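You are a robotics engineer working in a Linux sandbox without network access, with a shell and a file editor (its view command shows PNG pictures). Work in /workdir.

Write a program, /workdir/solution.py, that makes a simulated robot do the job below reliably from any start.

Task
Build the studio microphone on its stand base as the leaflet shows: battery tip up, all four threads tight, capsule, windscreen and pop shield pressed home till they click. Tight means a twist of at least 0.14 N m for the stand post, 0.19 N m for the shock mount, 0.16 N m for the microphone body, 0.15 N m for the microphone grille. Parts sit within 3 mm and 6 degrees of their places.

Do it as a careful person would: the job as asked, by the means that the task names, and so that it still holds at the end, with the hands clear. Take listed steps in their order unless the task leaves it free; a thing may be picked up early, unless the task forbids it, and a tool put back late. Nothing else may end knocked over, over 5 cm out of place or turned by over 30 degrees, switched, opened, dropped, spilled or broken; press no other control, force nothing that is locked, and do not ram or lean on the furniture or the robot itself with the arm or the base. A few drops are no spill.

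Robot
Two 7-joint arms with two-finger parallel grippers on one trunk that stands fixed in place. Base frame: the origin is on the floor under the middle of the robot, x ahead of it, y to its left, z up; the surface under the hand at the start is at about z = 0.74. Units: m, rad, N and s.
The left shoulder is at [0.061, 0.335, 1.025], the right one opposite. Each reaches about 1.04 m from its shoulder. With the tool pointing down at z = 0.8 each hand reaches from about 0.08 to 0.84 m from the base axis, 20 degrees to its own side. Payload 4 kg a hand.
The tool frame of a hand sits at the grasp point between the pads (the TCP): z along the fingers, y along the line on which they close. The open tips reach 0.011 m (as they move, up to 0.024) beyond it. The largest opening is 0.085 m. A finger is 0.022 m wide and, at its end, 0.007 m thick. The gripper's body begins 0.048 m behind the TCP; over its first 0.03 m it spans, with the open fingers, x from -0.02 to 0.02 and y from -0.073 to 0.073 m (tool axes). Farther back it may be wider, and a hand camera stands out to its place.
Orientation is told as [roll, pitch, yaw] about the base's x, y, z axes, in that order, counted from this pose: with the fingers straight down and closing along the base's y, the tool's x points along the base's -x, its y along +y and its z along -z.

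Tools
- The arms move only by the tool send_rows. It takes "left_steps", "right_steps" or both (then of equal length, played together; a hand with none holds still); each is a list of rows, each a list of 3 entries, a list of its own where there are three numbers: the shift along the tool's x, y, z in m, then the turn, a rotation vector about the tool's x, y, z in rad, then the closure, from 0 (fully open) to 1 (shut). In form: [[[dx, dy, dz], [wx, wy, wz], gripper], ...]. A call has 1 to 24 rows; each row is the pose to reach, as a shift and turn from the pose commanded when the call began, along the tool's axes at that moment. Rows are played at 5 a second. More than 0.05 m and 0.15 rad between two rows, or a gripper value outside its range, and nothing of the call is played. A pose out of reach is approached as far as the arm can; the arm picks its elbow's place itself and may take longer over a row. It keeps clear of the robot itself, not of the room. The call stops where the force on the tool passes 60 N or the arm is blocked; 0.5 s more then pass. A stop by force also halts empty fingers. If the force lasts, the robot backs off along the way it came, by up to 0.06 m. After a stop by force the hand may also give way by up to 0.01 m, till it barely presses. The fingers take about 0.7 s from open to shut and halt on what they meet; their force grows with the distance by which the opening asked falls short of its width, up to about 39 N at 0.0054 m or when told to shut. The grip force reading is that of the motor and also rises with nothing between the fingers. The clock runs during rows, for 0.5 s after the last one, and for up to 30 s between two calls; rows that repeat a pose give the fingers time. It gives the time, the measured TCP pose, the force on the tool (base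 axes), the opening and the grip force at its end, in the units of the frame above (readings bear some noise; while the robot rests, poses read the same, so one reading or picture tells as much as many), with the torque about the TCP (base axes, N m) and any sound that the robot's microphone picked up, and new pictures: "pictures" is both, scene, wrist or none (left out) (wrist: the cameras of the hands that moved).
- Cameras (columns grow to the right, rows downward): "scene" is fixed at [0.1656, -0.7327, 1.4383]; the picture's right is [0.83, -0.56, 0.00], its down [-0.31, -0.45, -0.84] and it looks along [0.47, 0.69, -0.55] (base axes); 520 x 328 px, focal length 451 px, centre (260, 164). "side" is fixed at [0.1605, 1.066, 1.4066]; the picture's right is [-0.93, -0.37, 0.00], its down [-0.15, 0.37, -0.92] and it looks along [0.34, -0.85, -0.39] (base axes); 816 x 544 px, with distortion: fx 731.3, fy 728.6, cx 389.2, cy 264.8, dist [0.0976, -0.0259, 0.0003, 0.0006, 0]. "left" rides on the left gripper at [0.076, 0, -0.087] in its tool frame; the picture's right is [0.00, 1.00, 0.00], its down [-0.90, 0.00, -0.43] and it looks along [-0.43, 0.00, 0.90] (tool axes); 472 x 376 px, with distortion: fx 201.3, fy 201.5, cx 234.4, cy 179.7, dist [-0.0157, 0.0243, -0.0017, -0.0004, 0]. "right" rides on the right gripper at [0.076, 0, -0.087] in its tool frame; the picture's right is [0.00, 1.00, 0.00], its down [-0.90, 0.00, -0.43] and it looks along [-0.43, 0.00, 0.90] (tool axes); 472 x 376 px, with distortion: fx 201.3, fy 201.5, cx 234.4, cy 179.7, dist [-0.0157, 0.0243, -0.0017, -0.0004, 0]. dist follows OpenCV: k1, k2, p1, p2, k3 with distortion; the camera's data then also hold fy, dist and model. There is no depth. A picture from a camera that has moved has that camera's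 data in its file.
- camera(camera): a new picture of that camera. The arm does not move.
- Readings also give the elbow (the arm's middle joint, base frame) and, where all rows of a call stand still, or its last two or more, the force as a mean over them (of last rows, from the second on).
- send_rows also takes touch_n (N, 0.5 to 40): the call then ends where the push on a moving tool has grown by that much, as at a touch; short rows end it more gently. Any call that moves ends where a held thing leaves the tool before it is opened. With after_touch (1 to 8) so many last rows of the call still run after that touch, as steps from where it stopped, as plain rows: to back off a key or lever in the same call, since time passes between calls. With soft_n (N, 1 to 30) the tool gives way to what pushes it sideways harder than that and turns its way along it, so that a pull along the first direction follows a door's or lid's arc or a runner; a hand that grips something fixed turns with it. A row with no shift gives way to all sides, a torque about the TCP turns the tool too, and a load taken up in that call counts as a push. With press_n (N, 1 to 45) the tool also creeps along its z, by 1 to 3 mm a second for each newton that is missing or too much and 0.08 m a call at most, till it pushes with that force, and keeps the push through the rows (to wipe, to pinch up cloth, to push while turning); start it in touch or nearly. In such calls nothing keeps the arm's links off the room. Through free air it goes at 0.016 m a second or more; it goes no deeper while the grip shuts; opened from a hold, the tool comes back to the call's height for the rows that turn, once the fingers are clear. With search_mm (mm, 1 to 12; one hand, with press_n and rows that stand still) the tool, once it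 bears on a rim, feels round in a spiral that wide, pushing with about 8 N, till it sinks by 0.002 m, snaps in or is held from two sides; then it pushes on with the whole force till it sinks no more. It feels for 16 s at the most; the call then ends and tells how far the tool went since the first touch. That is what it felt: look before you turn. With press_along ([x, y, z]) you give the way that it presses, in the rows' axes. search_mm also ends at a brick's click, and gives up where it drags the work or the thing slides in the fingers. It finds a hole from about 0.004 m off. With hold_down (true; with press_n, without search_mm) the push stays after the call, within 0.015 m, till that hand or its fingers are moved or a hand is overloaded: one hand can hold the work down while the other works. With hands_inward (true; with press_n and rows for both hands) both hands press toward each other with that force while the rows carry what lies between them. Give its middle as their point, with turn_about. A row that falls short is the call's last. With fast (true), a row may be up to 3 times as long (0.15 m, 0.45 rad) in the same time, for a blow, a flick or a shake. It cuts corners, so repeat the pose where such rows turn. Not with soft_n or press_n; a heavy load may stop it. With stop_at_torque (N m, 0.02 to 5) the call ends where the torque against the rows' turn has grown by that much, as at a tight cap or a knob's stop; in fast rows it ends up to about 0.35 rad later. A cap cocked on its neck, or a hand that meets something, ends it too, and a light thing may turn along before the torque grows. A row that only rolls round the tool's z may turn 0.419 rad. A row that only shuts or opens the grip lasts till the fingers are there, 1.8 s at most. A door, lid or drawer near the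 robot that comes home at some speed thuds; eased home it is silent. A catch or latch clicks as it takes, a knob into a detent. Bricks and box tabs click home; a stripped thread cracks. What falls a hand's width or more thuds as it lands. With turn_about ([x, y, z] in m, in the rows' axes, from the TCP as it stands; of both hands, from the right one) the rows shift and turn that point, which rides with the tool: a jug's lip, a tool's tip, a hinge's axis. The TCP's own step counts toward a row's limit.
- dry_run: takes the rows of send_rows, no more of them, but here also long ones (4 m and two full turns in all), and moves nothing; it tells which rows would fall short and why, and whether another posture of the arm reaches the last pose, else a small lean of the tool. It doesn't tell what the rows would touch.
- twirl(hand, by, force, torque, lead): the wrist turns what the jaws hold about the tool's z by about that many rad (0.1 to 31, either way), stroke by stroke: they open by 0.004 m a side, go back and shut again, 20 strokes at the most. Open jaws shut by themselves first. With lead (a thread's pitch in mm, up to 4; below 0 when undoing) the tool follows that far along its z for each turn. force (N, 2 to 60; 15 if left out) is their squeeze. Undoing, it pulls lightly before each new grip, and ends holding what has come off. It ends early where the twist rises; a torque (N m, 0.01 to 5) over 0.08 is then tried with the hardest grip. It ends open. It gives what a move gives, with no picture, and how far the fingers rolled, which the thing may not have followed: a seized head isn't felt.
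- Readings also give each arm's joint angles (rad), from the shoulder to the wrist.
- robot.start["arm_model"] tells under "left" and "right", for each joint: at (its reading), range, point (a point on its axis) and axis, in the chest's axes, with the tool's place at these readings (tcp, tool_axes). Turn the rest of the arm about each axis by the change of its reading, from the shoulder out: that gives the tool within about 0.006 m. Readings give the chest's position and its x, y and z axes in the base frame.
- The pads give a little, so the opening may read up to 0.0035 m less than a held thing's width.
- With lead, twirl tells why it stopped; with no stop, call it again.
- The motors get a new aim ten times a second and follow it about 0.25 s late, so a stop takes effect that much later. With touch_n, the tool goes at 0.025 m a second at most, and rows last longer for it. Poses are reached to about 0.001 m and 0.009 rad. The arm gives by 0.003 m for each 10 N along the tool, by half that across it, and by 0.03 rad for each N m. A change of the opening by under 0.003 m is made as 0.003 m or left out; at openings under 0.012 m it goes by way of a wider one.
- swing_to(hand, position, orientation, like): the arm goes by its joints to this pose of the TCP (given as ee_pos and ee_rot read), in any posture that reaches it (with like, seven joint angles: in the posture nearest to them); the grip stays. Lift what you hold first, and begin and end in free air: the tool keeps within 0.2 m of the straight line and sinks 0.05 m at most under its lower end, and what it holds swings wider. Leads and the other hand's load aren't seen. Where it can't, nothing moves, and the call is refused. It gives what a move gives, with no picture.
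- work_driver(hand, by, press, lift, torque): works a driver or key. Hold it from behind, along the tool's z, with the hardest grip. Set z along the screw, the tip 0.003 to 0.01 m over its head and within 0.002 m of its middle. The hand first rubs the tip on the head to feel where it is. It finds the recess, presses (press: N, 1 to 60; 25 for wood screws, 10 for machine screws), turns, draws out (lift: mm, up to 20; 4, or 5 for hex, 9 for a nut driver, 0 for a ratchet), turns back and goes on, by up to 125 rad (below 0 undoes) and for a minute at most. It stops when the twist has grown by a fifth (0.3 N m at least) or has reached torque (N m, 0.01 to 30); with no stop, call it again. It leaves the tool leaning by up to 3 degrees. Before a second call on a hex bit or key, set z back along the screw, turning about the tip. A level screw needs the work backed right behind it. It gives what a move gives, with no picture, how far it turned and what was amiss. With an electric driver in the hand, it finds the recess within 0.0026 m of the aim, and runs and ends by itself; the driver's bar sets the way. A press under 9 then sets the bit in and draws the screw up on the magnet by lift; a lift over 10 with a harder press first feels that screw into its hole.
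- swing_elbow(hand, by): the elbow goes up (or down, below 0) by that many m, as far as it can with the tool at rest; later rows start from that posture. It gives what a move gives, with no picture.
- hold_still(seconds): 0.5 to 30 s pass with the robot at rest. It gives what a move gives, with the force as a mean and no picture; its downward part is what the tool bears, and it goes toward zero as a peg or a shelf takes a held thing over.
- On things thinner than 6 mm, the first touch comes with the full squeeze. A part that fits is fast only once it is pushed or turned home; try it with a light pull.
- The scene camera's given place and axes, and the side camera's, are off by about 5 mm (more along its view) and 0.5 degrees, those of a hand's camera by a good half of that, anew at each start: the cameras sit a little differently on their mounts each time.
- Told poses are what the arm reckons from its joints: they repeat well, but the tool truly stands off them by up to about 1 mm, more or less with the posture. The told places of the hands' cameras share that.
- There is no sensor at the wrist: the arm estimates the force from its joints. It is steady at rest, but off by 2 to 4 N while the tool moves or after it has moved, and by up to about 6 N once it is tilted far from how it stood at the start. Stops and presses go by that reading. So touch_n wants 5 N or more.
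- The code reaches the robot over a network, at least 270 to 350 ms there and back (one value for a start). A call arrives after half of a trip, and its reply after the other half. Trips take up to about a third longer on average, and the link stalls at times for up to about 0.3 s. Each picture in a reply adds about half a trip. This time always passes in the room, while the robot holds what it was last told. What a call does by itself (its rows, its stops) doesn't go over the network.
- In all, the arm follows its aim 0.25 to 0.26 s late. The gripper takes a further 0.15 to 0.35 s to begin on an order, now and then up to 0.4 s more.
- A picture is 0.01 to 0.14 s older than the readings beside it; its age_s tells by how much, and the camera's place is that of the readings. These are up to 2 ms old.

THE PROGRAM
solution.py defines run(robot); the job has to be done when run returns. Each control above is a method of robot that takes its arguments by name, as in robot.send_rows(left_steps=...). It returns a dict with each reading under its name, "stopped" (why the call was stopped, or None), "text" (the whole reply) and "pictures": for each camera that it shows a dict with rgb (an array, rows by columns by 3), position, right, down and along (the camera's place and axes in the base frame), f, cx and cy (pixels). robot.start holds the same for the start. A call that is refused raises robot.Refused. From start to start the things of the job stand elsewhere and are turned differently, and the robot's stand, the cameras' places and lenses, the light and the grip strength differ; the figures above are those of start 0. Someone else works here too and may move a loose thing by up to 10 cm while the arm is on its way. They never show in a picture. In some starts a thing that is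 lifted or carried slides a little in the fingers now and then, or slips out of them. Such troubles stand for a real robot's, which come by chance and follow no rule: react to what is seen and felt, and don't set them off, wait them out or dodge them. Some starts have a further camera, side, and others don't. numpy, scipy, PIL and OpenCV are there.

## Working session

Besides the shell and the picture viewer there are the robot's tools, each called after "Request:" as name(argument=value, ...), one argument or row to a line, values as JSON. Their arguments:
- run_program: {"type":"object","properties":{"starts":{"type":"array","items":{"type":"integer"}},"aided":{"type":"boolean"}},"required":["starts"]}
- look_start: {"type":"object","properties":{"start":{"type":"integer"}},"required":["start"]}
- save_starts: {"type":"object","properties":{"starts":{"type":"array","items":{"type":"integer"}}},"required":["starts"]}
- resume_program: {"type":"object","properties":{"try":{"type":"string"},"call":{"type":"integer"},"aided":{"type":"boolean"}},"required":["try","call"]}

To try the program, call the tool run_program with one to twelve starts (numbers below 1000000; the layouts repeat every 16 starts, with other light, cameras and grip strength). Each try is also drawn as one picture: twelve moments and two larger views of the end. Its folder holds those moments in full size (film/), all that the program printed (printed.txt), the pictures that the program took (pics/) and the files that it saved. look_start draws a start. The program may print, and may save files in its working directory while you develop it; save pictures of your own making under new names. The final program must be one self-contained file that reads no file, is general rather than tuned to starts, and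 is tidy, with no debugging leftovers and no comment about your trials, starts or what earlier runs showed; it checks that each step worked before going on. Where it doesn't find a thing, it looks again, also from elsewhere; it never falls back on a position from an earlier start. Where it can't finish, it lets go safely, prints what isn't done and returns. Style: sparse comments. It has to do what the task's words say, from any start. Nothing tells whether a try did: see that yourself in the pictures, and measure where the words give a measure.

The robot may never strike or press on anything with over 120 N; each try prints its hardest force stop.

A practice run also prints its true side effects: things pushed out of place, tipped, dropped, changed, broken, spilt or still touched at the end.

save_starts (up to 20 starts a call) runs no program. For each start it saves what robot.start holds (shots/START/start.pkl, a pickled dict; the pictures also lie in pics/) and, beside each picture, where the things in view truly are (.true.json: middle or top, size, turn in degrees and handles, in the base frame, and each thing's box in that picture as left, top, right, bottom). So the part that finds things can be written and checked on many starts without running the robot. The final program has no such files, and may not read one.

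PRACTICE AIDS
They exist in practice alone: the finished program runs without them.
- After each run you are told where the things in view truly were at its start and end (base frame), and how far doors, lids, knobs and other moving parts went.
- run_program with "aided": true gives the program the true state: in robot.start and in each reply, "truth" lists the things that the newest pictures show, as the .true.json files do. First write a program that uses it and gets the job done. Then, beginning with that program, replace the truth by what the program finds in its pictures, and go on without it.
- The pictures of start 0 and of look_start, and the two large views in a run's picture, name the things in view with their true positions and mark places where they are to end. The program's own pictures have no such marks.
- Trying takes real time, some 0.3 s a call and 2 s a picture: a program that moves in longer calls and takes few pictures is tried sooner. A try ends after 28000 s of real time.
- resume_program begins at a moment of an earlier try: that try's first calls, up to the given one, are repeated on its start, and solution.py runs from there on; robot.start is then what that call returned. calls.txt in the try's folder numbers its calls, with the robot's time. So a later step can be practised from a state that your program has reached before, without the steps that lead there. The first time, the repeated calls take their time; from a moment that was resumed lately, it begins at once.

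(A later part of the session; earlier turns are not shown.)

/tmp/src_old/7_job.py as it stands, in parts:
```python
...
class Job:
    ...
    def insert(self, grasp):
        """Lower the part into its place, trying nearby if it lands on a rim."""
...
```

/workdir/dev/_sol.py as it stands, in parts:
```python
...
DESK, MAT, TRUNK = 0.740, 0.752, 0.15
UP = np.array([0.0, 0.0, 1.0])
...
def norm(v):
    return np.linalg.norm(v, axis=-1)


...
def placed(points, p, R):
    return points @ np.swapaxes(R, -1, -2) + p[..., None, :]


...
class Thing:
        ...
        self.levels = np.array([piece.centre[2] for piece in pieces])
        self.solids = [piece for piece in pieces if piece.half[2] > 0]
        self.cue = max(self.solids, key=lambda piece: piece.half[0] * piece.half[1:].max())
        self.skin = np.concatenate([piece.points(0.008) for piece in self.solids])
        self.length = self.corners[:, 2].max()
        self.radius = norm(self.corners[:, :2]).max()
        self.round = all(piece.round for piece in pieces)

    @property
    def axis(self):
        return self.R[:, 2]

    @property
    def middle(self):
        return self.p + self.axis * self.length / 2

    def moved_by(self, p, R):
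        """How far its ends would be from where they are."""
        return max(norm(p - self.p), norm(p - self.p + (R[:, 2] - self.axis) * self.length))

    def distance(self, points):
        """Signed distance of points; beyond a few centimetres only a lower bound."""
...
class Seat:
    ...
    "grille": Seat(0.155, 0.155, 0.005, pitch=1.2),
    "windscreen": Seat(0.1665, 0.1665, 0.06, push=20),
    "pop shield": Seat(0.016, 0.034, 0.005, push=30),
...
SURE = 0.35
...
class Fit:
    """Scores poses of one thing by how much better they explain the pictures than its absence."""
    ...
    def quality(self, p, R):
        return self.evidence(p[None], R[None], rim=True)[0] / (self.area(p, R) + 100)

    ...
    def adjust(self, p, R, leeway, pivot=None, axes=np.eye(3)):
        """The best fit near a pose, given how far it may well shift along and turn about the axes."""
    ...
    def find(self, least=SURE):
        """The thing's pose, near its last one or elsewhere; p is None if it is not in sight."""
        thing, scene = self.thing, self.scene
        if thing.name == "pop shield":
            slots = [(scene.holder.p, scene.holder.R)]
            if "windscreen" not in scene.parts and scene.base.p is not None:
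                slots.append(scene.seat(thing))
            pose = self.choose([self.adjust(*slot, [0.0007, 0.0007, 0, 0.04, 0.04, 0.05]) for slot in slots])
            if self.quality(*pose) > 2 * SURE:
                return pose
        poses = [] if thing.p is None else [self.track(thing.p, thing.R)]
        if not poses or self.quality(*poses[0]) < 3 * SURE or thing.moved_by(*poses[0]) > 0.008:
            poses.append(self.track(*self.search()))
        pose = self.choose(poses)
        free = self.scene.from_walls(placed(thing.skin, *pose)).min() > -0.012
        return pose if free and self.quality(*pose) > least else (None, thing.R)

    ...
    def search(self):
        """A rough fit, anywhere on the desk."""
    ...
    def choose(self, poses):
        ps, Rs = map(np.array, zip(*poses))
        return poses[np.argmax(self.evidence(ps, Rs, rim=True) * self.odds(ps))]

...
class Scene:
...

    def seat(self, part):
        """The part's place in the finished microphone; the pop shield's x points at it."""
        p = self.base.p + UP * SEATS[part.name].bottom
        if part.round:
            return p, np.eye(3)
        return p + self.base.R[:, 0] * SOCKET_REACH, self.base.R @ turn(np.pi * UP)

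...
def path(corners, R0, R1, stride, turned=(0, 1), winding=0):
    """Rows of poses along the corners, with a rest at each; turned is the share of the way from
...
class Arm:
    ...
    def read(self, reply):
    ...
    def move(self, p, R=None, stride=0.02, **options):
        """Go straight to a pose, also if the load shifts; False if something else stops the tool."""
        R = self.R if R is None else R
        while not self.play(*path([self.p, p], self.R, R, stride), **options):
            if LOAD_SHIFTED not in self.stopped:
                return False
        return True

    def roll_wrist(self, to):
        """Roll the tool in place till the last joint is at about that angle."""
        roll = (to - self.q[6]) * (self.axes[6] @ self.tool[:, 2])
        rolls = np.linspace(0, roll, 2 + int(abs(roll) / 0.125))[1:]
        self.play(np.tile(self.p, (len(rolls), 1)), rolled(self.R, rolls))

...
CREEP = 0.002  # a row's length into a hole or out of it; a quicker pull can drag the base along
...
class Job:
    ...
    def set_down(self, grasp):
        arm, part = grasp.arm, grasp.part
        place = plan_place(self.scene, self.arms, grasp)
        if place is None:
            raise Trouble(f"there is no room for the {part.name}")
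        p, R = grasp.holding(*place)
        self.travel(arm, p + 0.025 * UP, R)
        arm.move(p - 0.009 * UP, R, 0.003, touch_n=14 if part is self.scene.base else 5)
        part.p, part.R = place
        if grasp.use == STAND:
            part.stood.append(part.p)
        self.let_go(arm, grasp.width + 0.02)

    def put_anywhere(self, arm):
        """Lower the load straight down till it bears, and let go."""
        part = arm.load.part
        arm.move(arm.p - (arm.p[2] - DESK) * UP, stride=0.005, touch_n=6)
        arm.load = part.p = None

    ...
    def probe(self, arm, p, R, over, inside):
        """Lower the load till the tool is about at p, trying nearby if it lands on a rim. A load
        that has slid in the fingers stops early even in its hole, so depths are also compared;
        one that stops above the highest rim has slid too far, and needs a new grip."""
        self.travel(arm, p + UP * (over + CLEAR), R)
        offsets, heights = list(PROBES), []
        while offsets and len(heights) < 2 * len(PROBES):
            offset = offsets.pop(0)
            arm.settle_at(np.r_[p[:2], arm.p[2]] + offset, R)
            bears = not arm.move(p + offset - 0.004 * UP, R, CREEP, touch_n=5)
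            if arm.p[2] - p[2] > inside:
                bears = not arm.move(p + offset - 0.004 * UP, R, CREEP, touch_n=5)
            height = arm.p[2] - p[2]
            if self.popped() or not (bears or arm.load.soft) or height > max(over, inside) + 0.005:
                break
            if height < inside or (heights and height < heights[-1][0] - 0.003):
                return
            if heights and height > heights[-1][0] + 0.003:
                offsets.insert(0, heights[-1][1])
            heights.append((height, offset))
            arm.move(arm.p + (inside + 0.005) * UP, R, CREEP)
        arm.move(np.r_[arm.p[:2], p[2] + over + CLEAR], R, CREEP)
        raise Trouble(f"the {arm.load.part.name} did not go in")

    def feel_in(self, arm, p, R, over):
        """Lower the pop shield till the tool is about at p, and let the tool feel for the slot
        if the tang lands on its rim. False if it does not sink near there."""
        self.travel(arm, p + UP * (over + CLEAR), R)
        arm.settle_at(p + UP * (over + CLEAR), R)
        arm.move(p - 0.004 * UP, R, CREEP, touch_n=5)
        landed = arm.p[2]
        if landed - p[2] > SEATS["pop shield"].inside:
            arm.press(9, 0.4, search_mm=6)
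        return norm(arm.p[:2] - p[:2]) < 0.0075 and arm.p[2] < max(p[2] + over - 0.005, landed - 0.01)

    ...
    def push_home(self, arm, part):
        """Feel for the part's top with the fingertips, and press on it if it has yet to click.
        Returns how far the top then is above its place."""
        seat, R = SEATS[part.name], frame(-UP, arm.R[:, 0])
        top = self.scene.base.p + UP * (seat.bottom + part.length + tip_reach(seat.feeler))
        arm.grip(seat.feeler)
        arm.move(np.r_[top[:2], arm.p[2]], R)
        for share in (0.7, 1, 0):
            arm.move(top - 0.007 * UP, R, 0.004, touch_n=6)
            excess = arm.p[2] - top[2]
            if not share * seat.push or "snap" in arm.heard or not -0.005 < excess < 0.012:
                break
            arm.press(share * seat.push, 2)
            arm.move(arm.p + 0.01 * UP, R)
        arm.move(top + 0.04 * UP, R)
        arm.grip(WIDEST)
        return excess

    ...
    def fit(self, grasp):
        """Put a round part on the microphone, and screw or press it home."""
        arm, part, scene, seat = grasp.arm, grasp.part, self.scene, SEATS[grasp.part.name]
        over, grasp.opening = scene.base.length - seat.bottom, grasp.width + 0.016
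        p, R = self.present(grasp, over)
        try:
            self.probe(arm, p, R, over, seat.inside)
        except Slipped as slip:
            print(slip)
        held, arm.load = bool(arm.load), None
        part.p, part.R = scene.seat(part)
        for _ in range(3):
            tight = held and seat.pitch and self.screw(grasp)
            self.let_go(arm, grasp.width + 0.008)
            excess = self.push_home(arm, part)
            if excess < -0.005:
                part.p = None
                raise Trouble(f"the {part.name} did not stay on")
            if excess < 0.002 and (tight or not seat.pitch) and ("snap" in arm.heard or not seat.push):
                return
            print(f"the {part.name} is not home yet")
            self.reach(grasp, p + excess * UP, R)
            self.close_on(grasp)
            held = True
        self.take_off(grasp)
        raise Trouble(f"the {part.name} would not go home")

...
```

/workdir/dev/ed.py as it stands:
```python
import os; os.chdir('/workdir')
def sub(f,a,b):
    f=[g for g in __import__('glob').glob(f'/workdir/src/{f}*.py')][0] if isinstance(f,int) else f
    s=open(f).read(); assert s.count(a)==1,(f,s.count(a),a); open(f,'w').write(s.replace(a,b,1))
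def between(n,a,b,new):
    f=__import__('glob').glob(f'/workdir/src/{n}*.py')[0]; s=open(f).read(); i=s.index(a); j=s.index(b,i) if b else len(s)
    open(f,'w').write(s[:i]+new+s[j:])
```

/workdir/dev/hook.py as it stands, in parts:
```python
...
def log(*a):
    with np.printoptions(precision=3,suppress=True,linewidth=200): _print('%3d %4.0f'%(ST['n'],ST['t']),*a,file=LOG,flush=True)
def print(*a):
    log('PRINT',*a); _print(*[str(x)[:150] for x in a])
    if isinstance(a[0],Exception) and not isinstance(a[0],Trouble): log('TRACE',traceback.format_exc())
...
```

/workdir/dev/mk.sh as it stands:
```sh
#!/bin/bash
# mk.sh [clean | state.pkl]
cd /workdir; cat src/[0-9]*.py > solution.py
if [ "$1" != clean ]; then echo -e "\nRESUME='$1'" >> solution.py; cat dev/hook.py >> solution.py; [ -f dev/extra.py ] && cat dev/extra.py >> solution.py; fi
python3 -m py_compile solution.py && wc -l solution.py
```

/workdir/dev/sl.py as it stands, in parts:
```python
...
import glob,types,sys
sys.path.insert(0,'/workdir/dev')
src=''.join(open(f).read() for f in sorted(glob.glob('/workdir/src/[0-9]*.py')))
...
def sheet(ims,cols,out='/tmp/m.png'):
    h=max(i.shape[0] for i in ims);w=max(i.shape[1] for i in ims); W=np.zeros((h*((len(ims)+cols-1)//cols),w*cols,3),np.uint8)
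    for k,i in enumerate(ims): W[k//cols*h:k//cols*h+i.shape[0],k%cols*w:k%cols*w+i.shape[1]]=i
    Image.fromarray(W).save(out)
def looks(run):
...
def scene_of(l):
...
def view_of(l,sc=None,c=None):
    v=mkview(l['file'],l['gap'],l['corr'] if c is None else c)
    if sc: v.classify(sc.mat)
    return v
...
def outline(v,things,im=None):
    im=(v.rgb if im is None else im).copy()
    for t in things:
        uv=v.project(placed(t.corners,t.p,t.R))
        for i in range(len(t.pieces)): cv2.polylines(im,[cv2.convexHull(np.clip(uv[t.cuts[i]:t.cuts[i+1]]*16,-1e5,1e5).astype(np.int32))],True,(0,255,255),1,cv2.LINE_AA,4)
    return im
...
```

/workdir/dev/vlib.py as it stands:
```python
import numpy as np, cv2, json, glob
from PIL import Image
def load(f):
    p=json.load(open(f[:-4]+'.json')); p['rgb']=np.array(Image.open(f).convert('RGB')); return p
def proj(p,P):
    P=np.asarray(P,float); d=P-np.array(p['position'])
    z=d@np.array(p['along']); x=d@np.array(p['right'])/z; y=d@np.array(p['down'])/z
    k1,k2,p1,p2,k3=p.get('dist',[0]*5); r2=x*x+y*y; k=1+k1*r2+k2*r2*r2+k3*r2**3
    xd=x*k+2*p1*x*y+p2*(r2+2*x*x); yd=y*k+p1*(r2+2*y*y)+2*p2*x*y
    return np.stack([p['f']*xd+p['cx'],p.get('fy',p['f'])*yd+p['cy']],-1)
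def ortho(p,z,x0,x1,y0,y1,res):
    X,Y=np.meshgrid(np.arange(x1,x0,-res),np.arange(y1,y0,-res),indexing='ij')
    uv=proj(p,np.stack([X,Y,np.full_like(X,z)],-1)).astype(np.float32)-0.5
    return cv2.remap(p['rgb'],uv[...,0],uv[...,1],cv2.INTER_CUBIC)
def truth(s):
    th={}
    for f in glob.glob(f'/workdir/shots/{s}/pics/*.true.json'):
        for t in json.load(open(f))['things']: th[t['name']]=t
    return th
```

View /tmp/m.png

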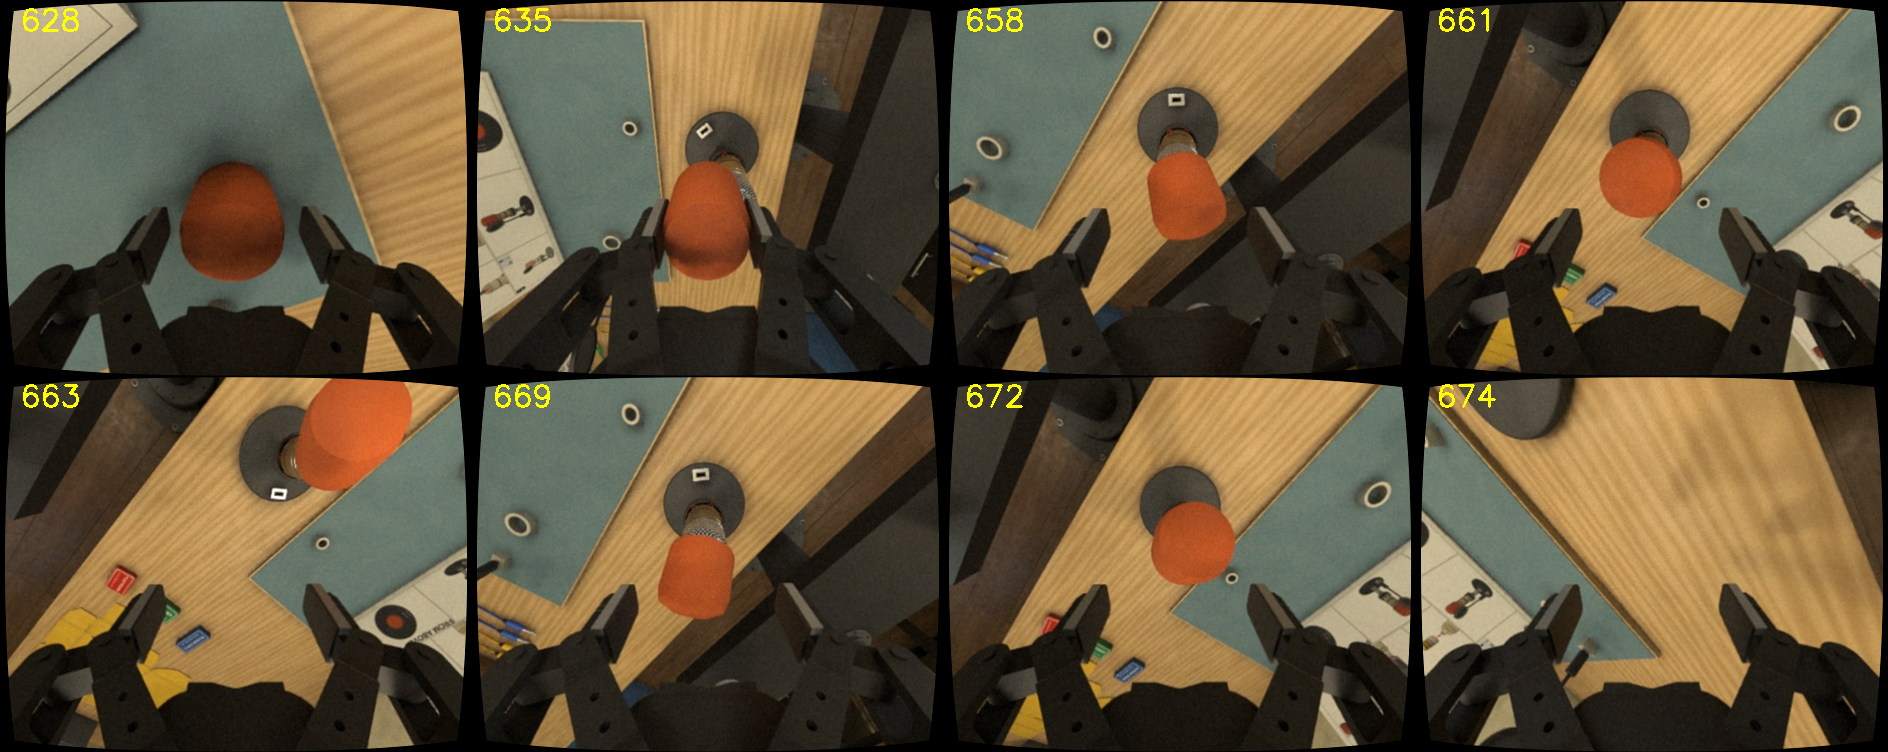

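```bash
cd /workdir/runs && python3 - <<'E'
import glob,re,collections,numpy as np
S=collections.defaultdict(list);F=collections.defaultdict(list)
for f in sorted(glob.glob('03[67]*/log.txt')+glob.glob('042*/log.txt')+glob.glob('050*/log.txt')):
    L=open(f).read().split('\n'); step=''
    for a,b in zip(L,L[1:]):
        if '== step' in a: step=a.split('step ')[1]
        m=re.search(r'touch at (\S+)',a)
        if m and ' set ' in b: S[b.split(' set ')[1].split(' (')[0]].append(float(m[1]))
        m=re.search(r'felt \((\S+)\)',b)
        if m: F[step].append(float(m[1]))
for k,v in S.items(): print('set',k,len(v),np.median(v),sorted(v)[-6:])
for k,v in F.items(): print('felt',k,len(v),np.median(v),sorted(v)[:2],sorted(v)[-3:])
E
grep -h "PRINT" 03[67]*/log.txt 042*/log.txt 050*/log.txt | cut -c16-70 | sort | uniq -c | sort -rn | head -40
```

```text
set base 52 9.55 [12.8, 12.9, 13.2, 14.2, 14.5, 15.1]
set post 78 9.0 [10.6, 10.6, 10.8, 11.4, 12.3, 13.4]
set shock mount 49 8.7 [9.4, 9.6, 10.0, 10.5, 11.3, 11.4]
set body 119 9.2 [12.0, 12.2, 13.2, 14.2, 26.1, 30.9]
set battery 28 9.0 [9.1, 9.2, 9.3, 9.4, 9.8, 10.5]
set capsule 60 8.7 [10.4, 10.5, 10.5, 10.6, 10.7, 10.9]
set grille 51 8.0 [10.5, 11.5, 11.9, 12.0, 12.4, 25.2]
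set windscreen 16 7.449999999999999 [8.2, 8.4, 8.4, 8.4, 8.5, 8.6]
set pop shield 2 17.549999999999997 [17.2, 17.9]
felt post 47 -0.2 [-1.4, -0.7] [0.2, 0.2, 0.2]
felt shock mount 48 -2.0 [-7.1, -3.4] [-1.8, -1.8, -1.7]
felt body 45 -0.7 [-2.1, -1.3] [-0.4, -0.4, -0.3]
felt battery 46 -0.3 [-6.2, -1.5] [-0.0, 0.1, 0.2]
felt capsule 45 -0.5 [-1.8, -1.3] [-0.1, -0.1, 0.1]
felt grille 45 -0.5 [-1.7, -1.1] [-0.3, -0.2, -0.1]
felt windscreen 45 0.0 [-1.2, -0.8] [0.8, 0.9, 29.3]
      8 the post slipped out of the fingers
      7 the right arm finds no way
      6 the post is out of the hands' reach
      5 the fingers did not close on the post
      5 the body slipped out of the fingers
      5 the base did not come up
      3 the windscreen was not found
      3 the windscreen slipped out of the fingers
      3 the grille is no longer where it was
      3 the body could not be taken
      3 the base is not where it was
      3  the body could not be taken
      2 the shock mount slipped out of the fingers
      2 the shock mount is no longer where it was
      2 the post is no longer where it was
      2 the pop shield is out of the hands' reach
      2 the pop shield did not click home
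      2 the body is no longer where it was
      2 the battery slipped out of the fingers
      2 the base slipped out of the fingers
      1 the windscreen is not home yet
      1 the shock mount did not stay on
      1 the right arm was stopped on its way: stopped in row 24
      1 the post was not found
      1 the pop shield is no longer where it was
      1 the hand met something near the windscreen
      1 the hand met something near the body
      1 the grille slipped out of the fingers
      1 the fingers did not close on the capsule
      1 the capsule slipped out of the fingers
      1 the battery did not stay on
      1 Not fitted: post, shock mount, body, battery, capsule, 
      1 Not fitted: body, battery, capsule, grille, windscreen,
      1  the windscreen was not found
      1  Not fitted: windscreen, pop shield
      1  Not fitted: body, battery, capsule, grille, windscreen
```

```bash
cd /workdir && python3 - <<'E'
import sys; sys.path.insert(0,'dev')
from ed import *
sub(5,'''    def roll_wrist(self, to):''','''    def lower(self, p, R, stride, force=5):
        """Sink toward p; True if the tool bears on the way. The sense of touch gives false
        alarms, so a stop well short of p has to come twice."""
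        for _ in range(4):
            start = self.p[2]
            if self.move(p, R, stride, touch_n=force):
                return False
            if self.p[2] < p[2] + 0.0105 or self.p[2] > start - 0.001:
                break
        return True

    def roll_wrist(self, to):''')
sub(7,'''            bears = not arm.move(p + offset - 0.004 * UP, R, CREEP, touch_n=5)
            if arm.p[2] - p[2] > inside:
                bears = not arm.move(p + offset - 0.004 * UP, R, CREEP, touch_n=5)
''','''            bears = arm.lower(p + offset - 0.004 * UP, R, CREEP)
''')
sub(7,'''        arm.move(p - 0.004 * UP, R, CREEP, touch_n=5)
        landed''','''        arm.lower(p - 0.004 * UP, R, CREEP)
        landed''')
sub(7,'''        arm.move(p - 0.009 * UP, R, 0.003, touch_n=14 if part is self.scene.base else 5)''',
'''        arm.lower(p - 0.009 * UP, R, 0.003, 14 if part is self.scene.base else 5)''')
sub(7,'''        arm.move(arm.p - (arm.p[2] - DESK) * UP, stride=0.005, touch_n=6)''','''        arm.lower(np.r_[arm.p[:2], DESK], arm.R, 0.005, 6)''')
sub(7,'''            arm.move(top - 0.007 * UP, R, 0.004, touch_n=6)''','''            arm.lower(top - 0.007 * UP, R, 0.004, 6)''')
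sub(7,'''height > max(over, inside) + 0.005''','''height > over + 0.005''')
sub(1,'''Seat(0.1665, 0.1665, 0.06, push=20)''','''Seat(0.1665, 0.1665, 0.03, push=20)''')
sub(7,'''            print(f"the {part.name} is not home yet")
''','''            print(f"the {part.name} is not home yet")
            part.p = scene.seat(part)[0] + excess * UP
''')
sub(4,'''        if thing.name == "pop shield":
            slots = [(scene.holder.p, scene.holder.R)]
            if "windscreen" not in scene.parts and scene.base.p is not None:
                slots.append(scene.seat(thing))
            pose = self.choose([self.adjust(*slot, [0.0007, 0.0007, 0, 0.04, 0.04, 0.05]) for slot in slots])
            if self.quality(*pose) > 2 * SURE:
                return pose
''','''        held_up = []
        if thing.name == "pop shield":
            slots = [(scene.holder.p, scene.holder.R)]
            if "windscreen" not in scene.parts and scene.base.p is not None:
                slots.append(scene.seat(thing))
            held_up = [self.adjust(*slot, [0.0007, 0.0007, 0, 0.04, 0.04, 0.05]) for slot in slots]
        elif scene.perched(thing):
            held_up = [self.adjust(thing.p, thing.R, [0.005, 0.005, 0.008, 0.25, 0.25, 0], thing.middle)]
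        if held_up and self.quality(*(pose := self.choose(held_up))) > 2 * SURE:
            return pose
''')
sub(4,'''    def seat(self, part):''','''    def perched(self, part):
        """Whether a loose part was last known on top of the microphone."""
        return (part is not self.base and part.p is not None and self.base.p is not None
                and norm((part.middle - self.base.p)[:2]) < 0.018)

    def seat(self, part):''')
E
cat > /tmp/v.py <<'E'
import sys; sys.path.insert(0,'/workdir/dev')
from sl import *
L=looks('/workdir/runs/050_start140')
ims=[]
for ns in ([658],[661],[663],[658,661],[661,663],[669,672]):
    l=L[ns[-1]]; sc=scene_of(l); vs=[view_of(L[n],sc) for n in ns]; t=sc.parts['windscreen']; t.p,t.R=sc.seat(t); t.p=t.p+.0293*UP
    f=Fit(sc,t,vs); t.p,t.R=f.find(); print(ns,np.round(t.middle-sc.base.p*[1,1,0],4),np.round(t.axis,2),f.quality(t.p,t.R)); ims.append(outline(vs[-1],[t]))
sheet(ims,3)
E
python3 /tmp/v.py
```

```text
[658] [-0.0063 -0.0014  0.9641] [-0.15 -0.1   0.98] 1.4697171070791575
[661] [-0.0113  0.0049  0.9551] [-0.29 -0.03  0.96] 2.5954113301373782
[663] [-0.0119  0.0034  0.9602] [-0.34  0.18  0.92] 2.957179863663455
[658, 661] [-0.0108  0.005   0.9583] [-0.47  0.23  0.86] 2.1100349521840496
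[661, 663] [-0.0115  0.0051  0.958 ] [-0.35  0.27  0.9 ] 2.866252109669733
[669, 672] [-0.0028  0.0179  0.9556] [-0.2   0.61  0.77] 2.3128162254455953
```

```bash
cd /workdir && python3 - <<'E'
import sys; sys.path.insert(0,'dev')
from ed import *
sub(4,'''    def perched(self, part):
        """Whether a loose part was last known on top of the microphone."""
        return (part is not self.base and part.p is not None and self.base.p is not None
                and norm((part.middle - self.base.p)[:2]) < 0.018)

''','')
sub(4,'''scene.perched(thing)''','''thing.perched''')
sub(1,'''    def moved_by(self, p, R):''','''    @property
    def perched(self):
        """Whether it was last known off the ground, as when it sits askew on the microphone."""
        return self.p is not None and placed(self.corners, self.p, self.R)[:, 2].min() > MAT + 0.008

    def moved_by(self, p, R):''')
E
cat > dev/extra.py <<'E'
_adv=Job.advance
def _a(s):
    w=s.scene.parts.get('windscreen')
    if ST['n']==656: w.p=w.p+.0293*UP
    return _adv(s)
Job.advance=_a
E
dev/mk.sh /workdir/runs/050_start140/state656.pkl; rm dev/extra.py
```

```text
1846 solution.py
```

Request:
resume_program(
  try="050_start140",
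  call=656,
)

```text
start 140: the program ran to its end; ended at 2118 s after 91 calls; force stops 0; side effects: none; picture: runs/051_start140/film.png
truly, at the start (base frame, m): stand base middle [0.619, 0.064, 0.77], turned 97.0 degrees; microphone battery middle [0.586, -0.187, 0.777], turned 127.0 degrees; stand post middle [0.569, 0.246, 0.763], turned -171.0 degrees; shock mount middle [0.754, 0.153, 0.769], turned -51.0 degrees; microphone body middle [0.755, 0.037, 0.774], turned 64.0 degrees; microphone capsule middle [0.646, -0.167, 0.765], turned 90.0 degrees; microphone grille middle [0.731, -0.066, 0.774], turned -162.0 degrees; foam windscreen middle [0.737, -0.207, 0.779], turned 84.0 degrees; pop shield middle [0.675, 0.278, 0.861], turned -88.0 degrees
truly, at the end (base frame, m): stand base middle [0.436, -0.038, 0.758], turned 40.0 degrees; microphone battery middle [0.436, -0.038, 0.892], turned 111.0 degrees; stand post middle [0.436, -0.038, 0.792], turned -160.0 degrees; shock mount middle [0.436, -0.038, 0.825], turned -80.0 degrees; microphone body middle [0.436, -0.038, 0.864], turned 19.0 degrees; microphone capsule middle [0.436, -0.038, 0.92], turned 145.0 degrees; microphone grille middle [0.436, -0.038, 0.923], turned -145.0 degrees; foam windscreen middle [0.436, -0.038, 0.934], turned 116.0 degrees; pop shield middle [0.47, -0.078, 0.865], turned 41.0 degrees; mailer left back ear middle [0.56, -0.6, 0.741], turned to 0.0 degrees (shut 90.0, open 0.0); yellow plug middle [0.589, 0.571, 0.747], turned -90.0 degrees; yellow plug middle [0.589, 0.531, 0.747], turned -90.0 degrees; mailer left outer wall middle [0.463, -0.595, 0.741], turned to 0.0 degrees (shut 90.0, open 0.0); mailer left wall top middle [0.463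, -0.56, 0.741], turned to 0.0 degrees (shut 90.0, open 0.0); mailer left inner wall middle [0.463, -0.526, 0.741], turned to 0.0 degrees (shut 90.0, open 0.0); patch bay middle [0.636, 0.745, 0.766], turned -90.0 degrees
truly, parts that move: mailer left back ear turns from 90 (shut) to 0 (open) degrees: 0 at the start, 0 to 0 on the way, 0 at the end; mailer left outer wall turns from 90 (shut) to 0 (open) degrees: 0 at the start, 0 to 0 on the way, 0 at the end; mailer left wall top turns from 90 (shut) to 0 (open) degrees: 0 at the start, 0 to 0 on the way, 0 at the end; mailer left inner wall turns from 90 (shut) to 0 (open) degrees: 0 at the start, 0 to 0 on the way, 0 at the end; mailer left lid wing turns from 90 (shut) to 0 (open) degrees: 0 at the start, 0 to 0 on the way, 0 at the end; mailer back wall turns from 90 (shut) to 0 (open) degrees: -0 at the start, -0 to -0 on the way, -0 at the end
```

```bash
cd /workdir && cut -c1-160 runs/051_start140/log.txt | head -32; echo; grep -B12 -A8 "body slipped" runs/050_start140/log.txt | cut -c1-160
```

```text
656    0 == step windscreen
661 1890 tower at (434.7 -37.7 758.0) tilt 0
663 1900 review 1 windscreen at (422.4 -35.8 962.6) tilt 23 q 2.9 
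665 1912 review 2 windscreen at (423.8 -33.3 958.5) tilt 26 q 3.0 
666 1922 pick windscreen r S a0 lean 26 m12 w57
672 1931 there 10239 q 2.65 d 1.2
676 1947     touch at +7.8 F [-1.2  1.9  1.2]
679 1952 set windscreen (607.9 47.8 752.0)
681 1958 review 1 windscreen at (606.7 49.1 779.5) tilt 0 q 3.5 
683 1966 review 2 windscreen at (607.7 48.6 779.5) tilt 0 q 3.5 
684 1973 pick windscreen r F a0 lean 0 m12 w57
690 1982 there 10454 q 3.31 d 2.9
691 1985     gap 50.2 F [ 0.5  1.7 -0.3]
694 1992     gap 48.6 F [-2.3  1.9 -0.2]
697 1998 hold at (468.3 -73.6 1018.1) tilt 0
703 2016     send_rows ['heard: snap']
703 2016     touch at +2.8 F [ 0.3  1.4 -1.4]
709 2027     touch at +6.8 F [-0.3  0.3 -0.5]
711 2030 felt (-0.2)
711 2030 == step pop shield
716 2043 tower at (434.7 -37.6 758.0) tilt 0
718 2048 review 1 pop shield at (682.6 281.4 861.0) tilt 2 q 1.3 
720 2052 review 2 pop shield at (674.9 279.6 860.9) tilt 3 q 1.0 
721 2055 pick pop shield r F a55 lean 58 m12 w18
727 2064 there 3063 q 0.26 d 1.9
734 2084 hold at (501.4 -117.1 923.0) tilt 0
739 2096     touch at +26.8 F [-0.3  2.8 -0.2]
740 2099     touch at +5.6 F [1.5 0.9 0.7]
740 2099 feel_in True (0.6 0.3 1.6)
741 2102     send_rows ['heard: snap']
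741 2102     press 30 (475.5 -85.1 807.4) [-3.9 -3.8 31. ]
747 2118 end real 183 cpu 47

222  620 hold at (471.3 -70.6 874.6) tilt 0
227  632     touch at +9.3 F [3.1 3.5 1.3]
252  763     twirl 0.7 sum 18.6 [ 0.374  0.67  -0.447  1.695  0.37   0.853  0.766] the twist at the wrist rose to the torque asked for [-0.34, -0.04, -0.04] []
258  774     touch at +5.1 F [ 0.3  0.3 -1.3]
260  778 felt (-1.9)
260  778 == step body
266  792 tower at (434.7 -37.8 758.0) tilt 0
271  811 review 1 body at (753.7 39.0 774.0) tilt 90 q 3.0 
273  816 review 2 body at (753.7 39.0 774.0) tilt 90 q 2.9 
274  821 pick body l S a68 lean 26 m12 w44
280  830 there 7113 q 2.33 d 3.2
283  837     send_rows ['stopped in row 4 (left hand): the held thing left the tool']
283  837 PRINT the body slipped out of the fingers
286  842 survey for: ['body']
307  896 review 1 body at (758.1 35.5 774.0) tilt 90 q 2.9 
309  902 review 2 body at (757.8 35.5 774.0) tilt 90 q 3.1 
310  906 pick body l S a62 lean 31 m12 w44
316  915 there 8329 q 3.12 d 0.8
322  931     touch at +26.1 F [-0.3  1.9 -2.9]
325  936 set body (639.7 -31.5 752.0)
328  951 review 1 body at (642.2 -34.2 791.0) tilt 0 q 2.9 
```

```bash
cd /workdir && export OMP_NUM_THREADS=1 OPENBLAS_NUM_THREADS=1; ls dev/extra.py 2>/dev/null; dev/mk.sh; python3 dev/mock.py 2 3 2>&1 | tail -5; rm -rf /tmp/src_052; cp -r src /tmp/src_052
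```

```text
1840 solution.py
2 ok 457c 168s 
3 ok 416c 119s 
```

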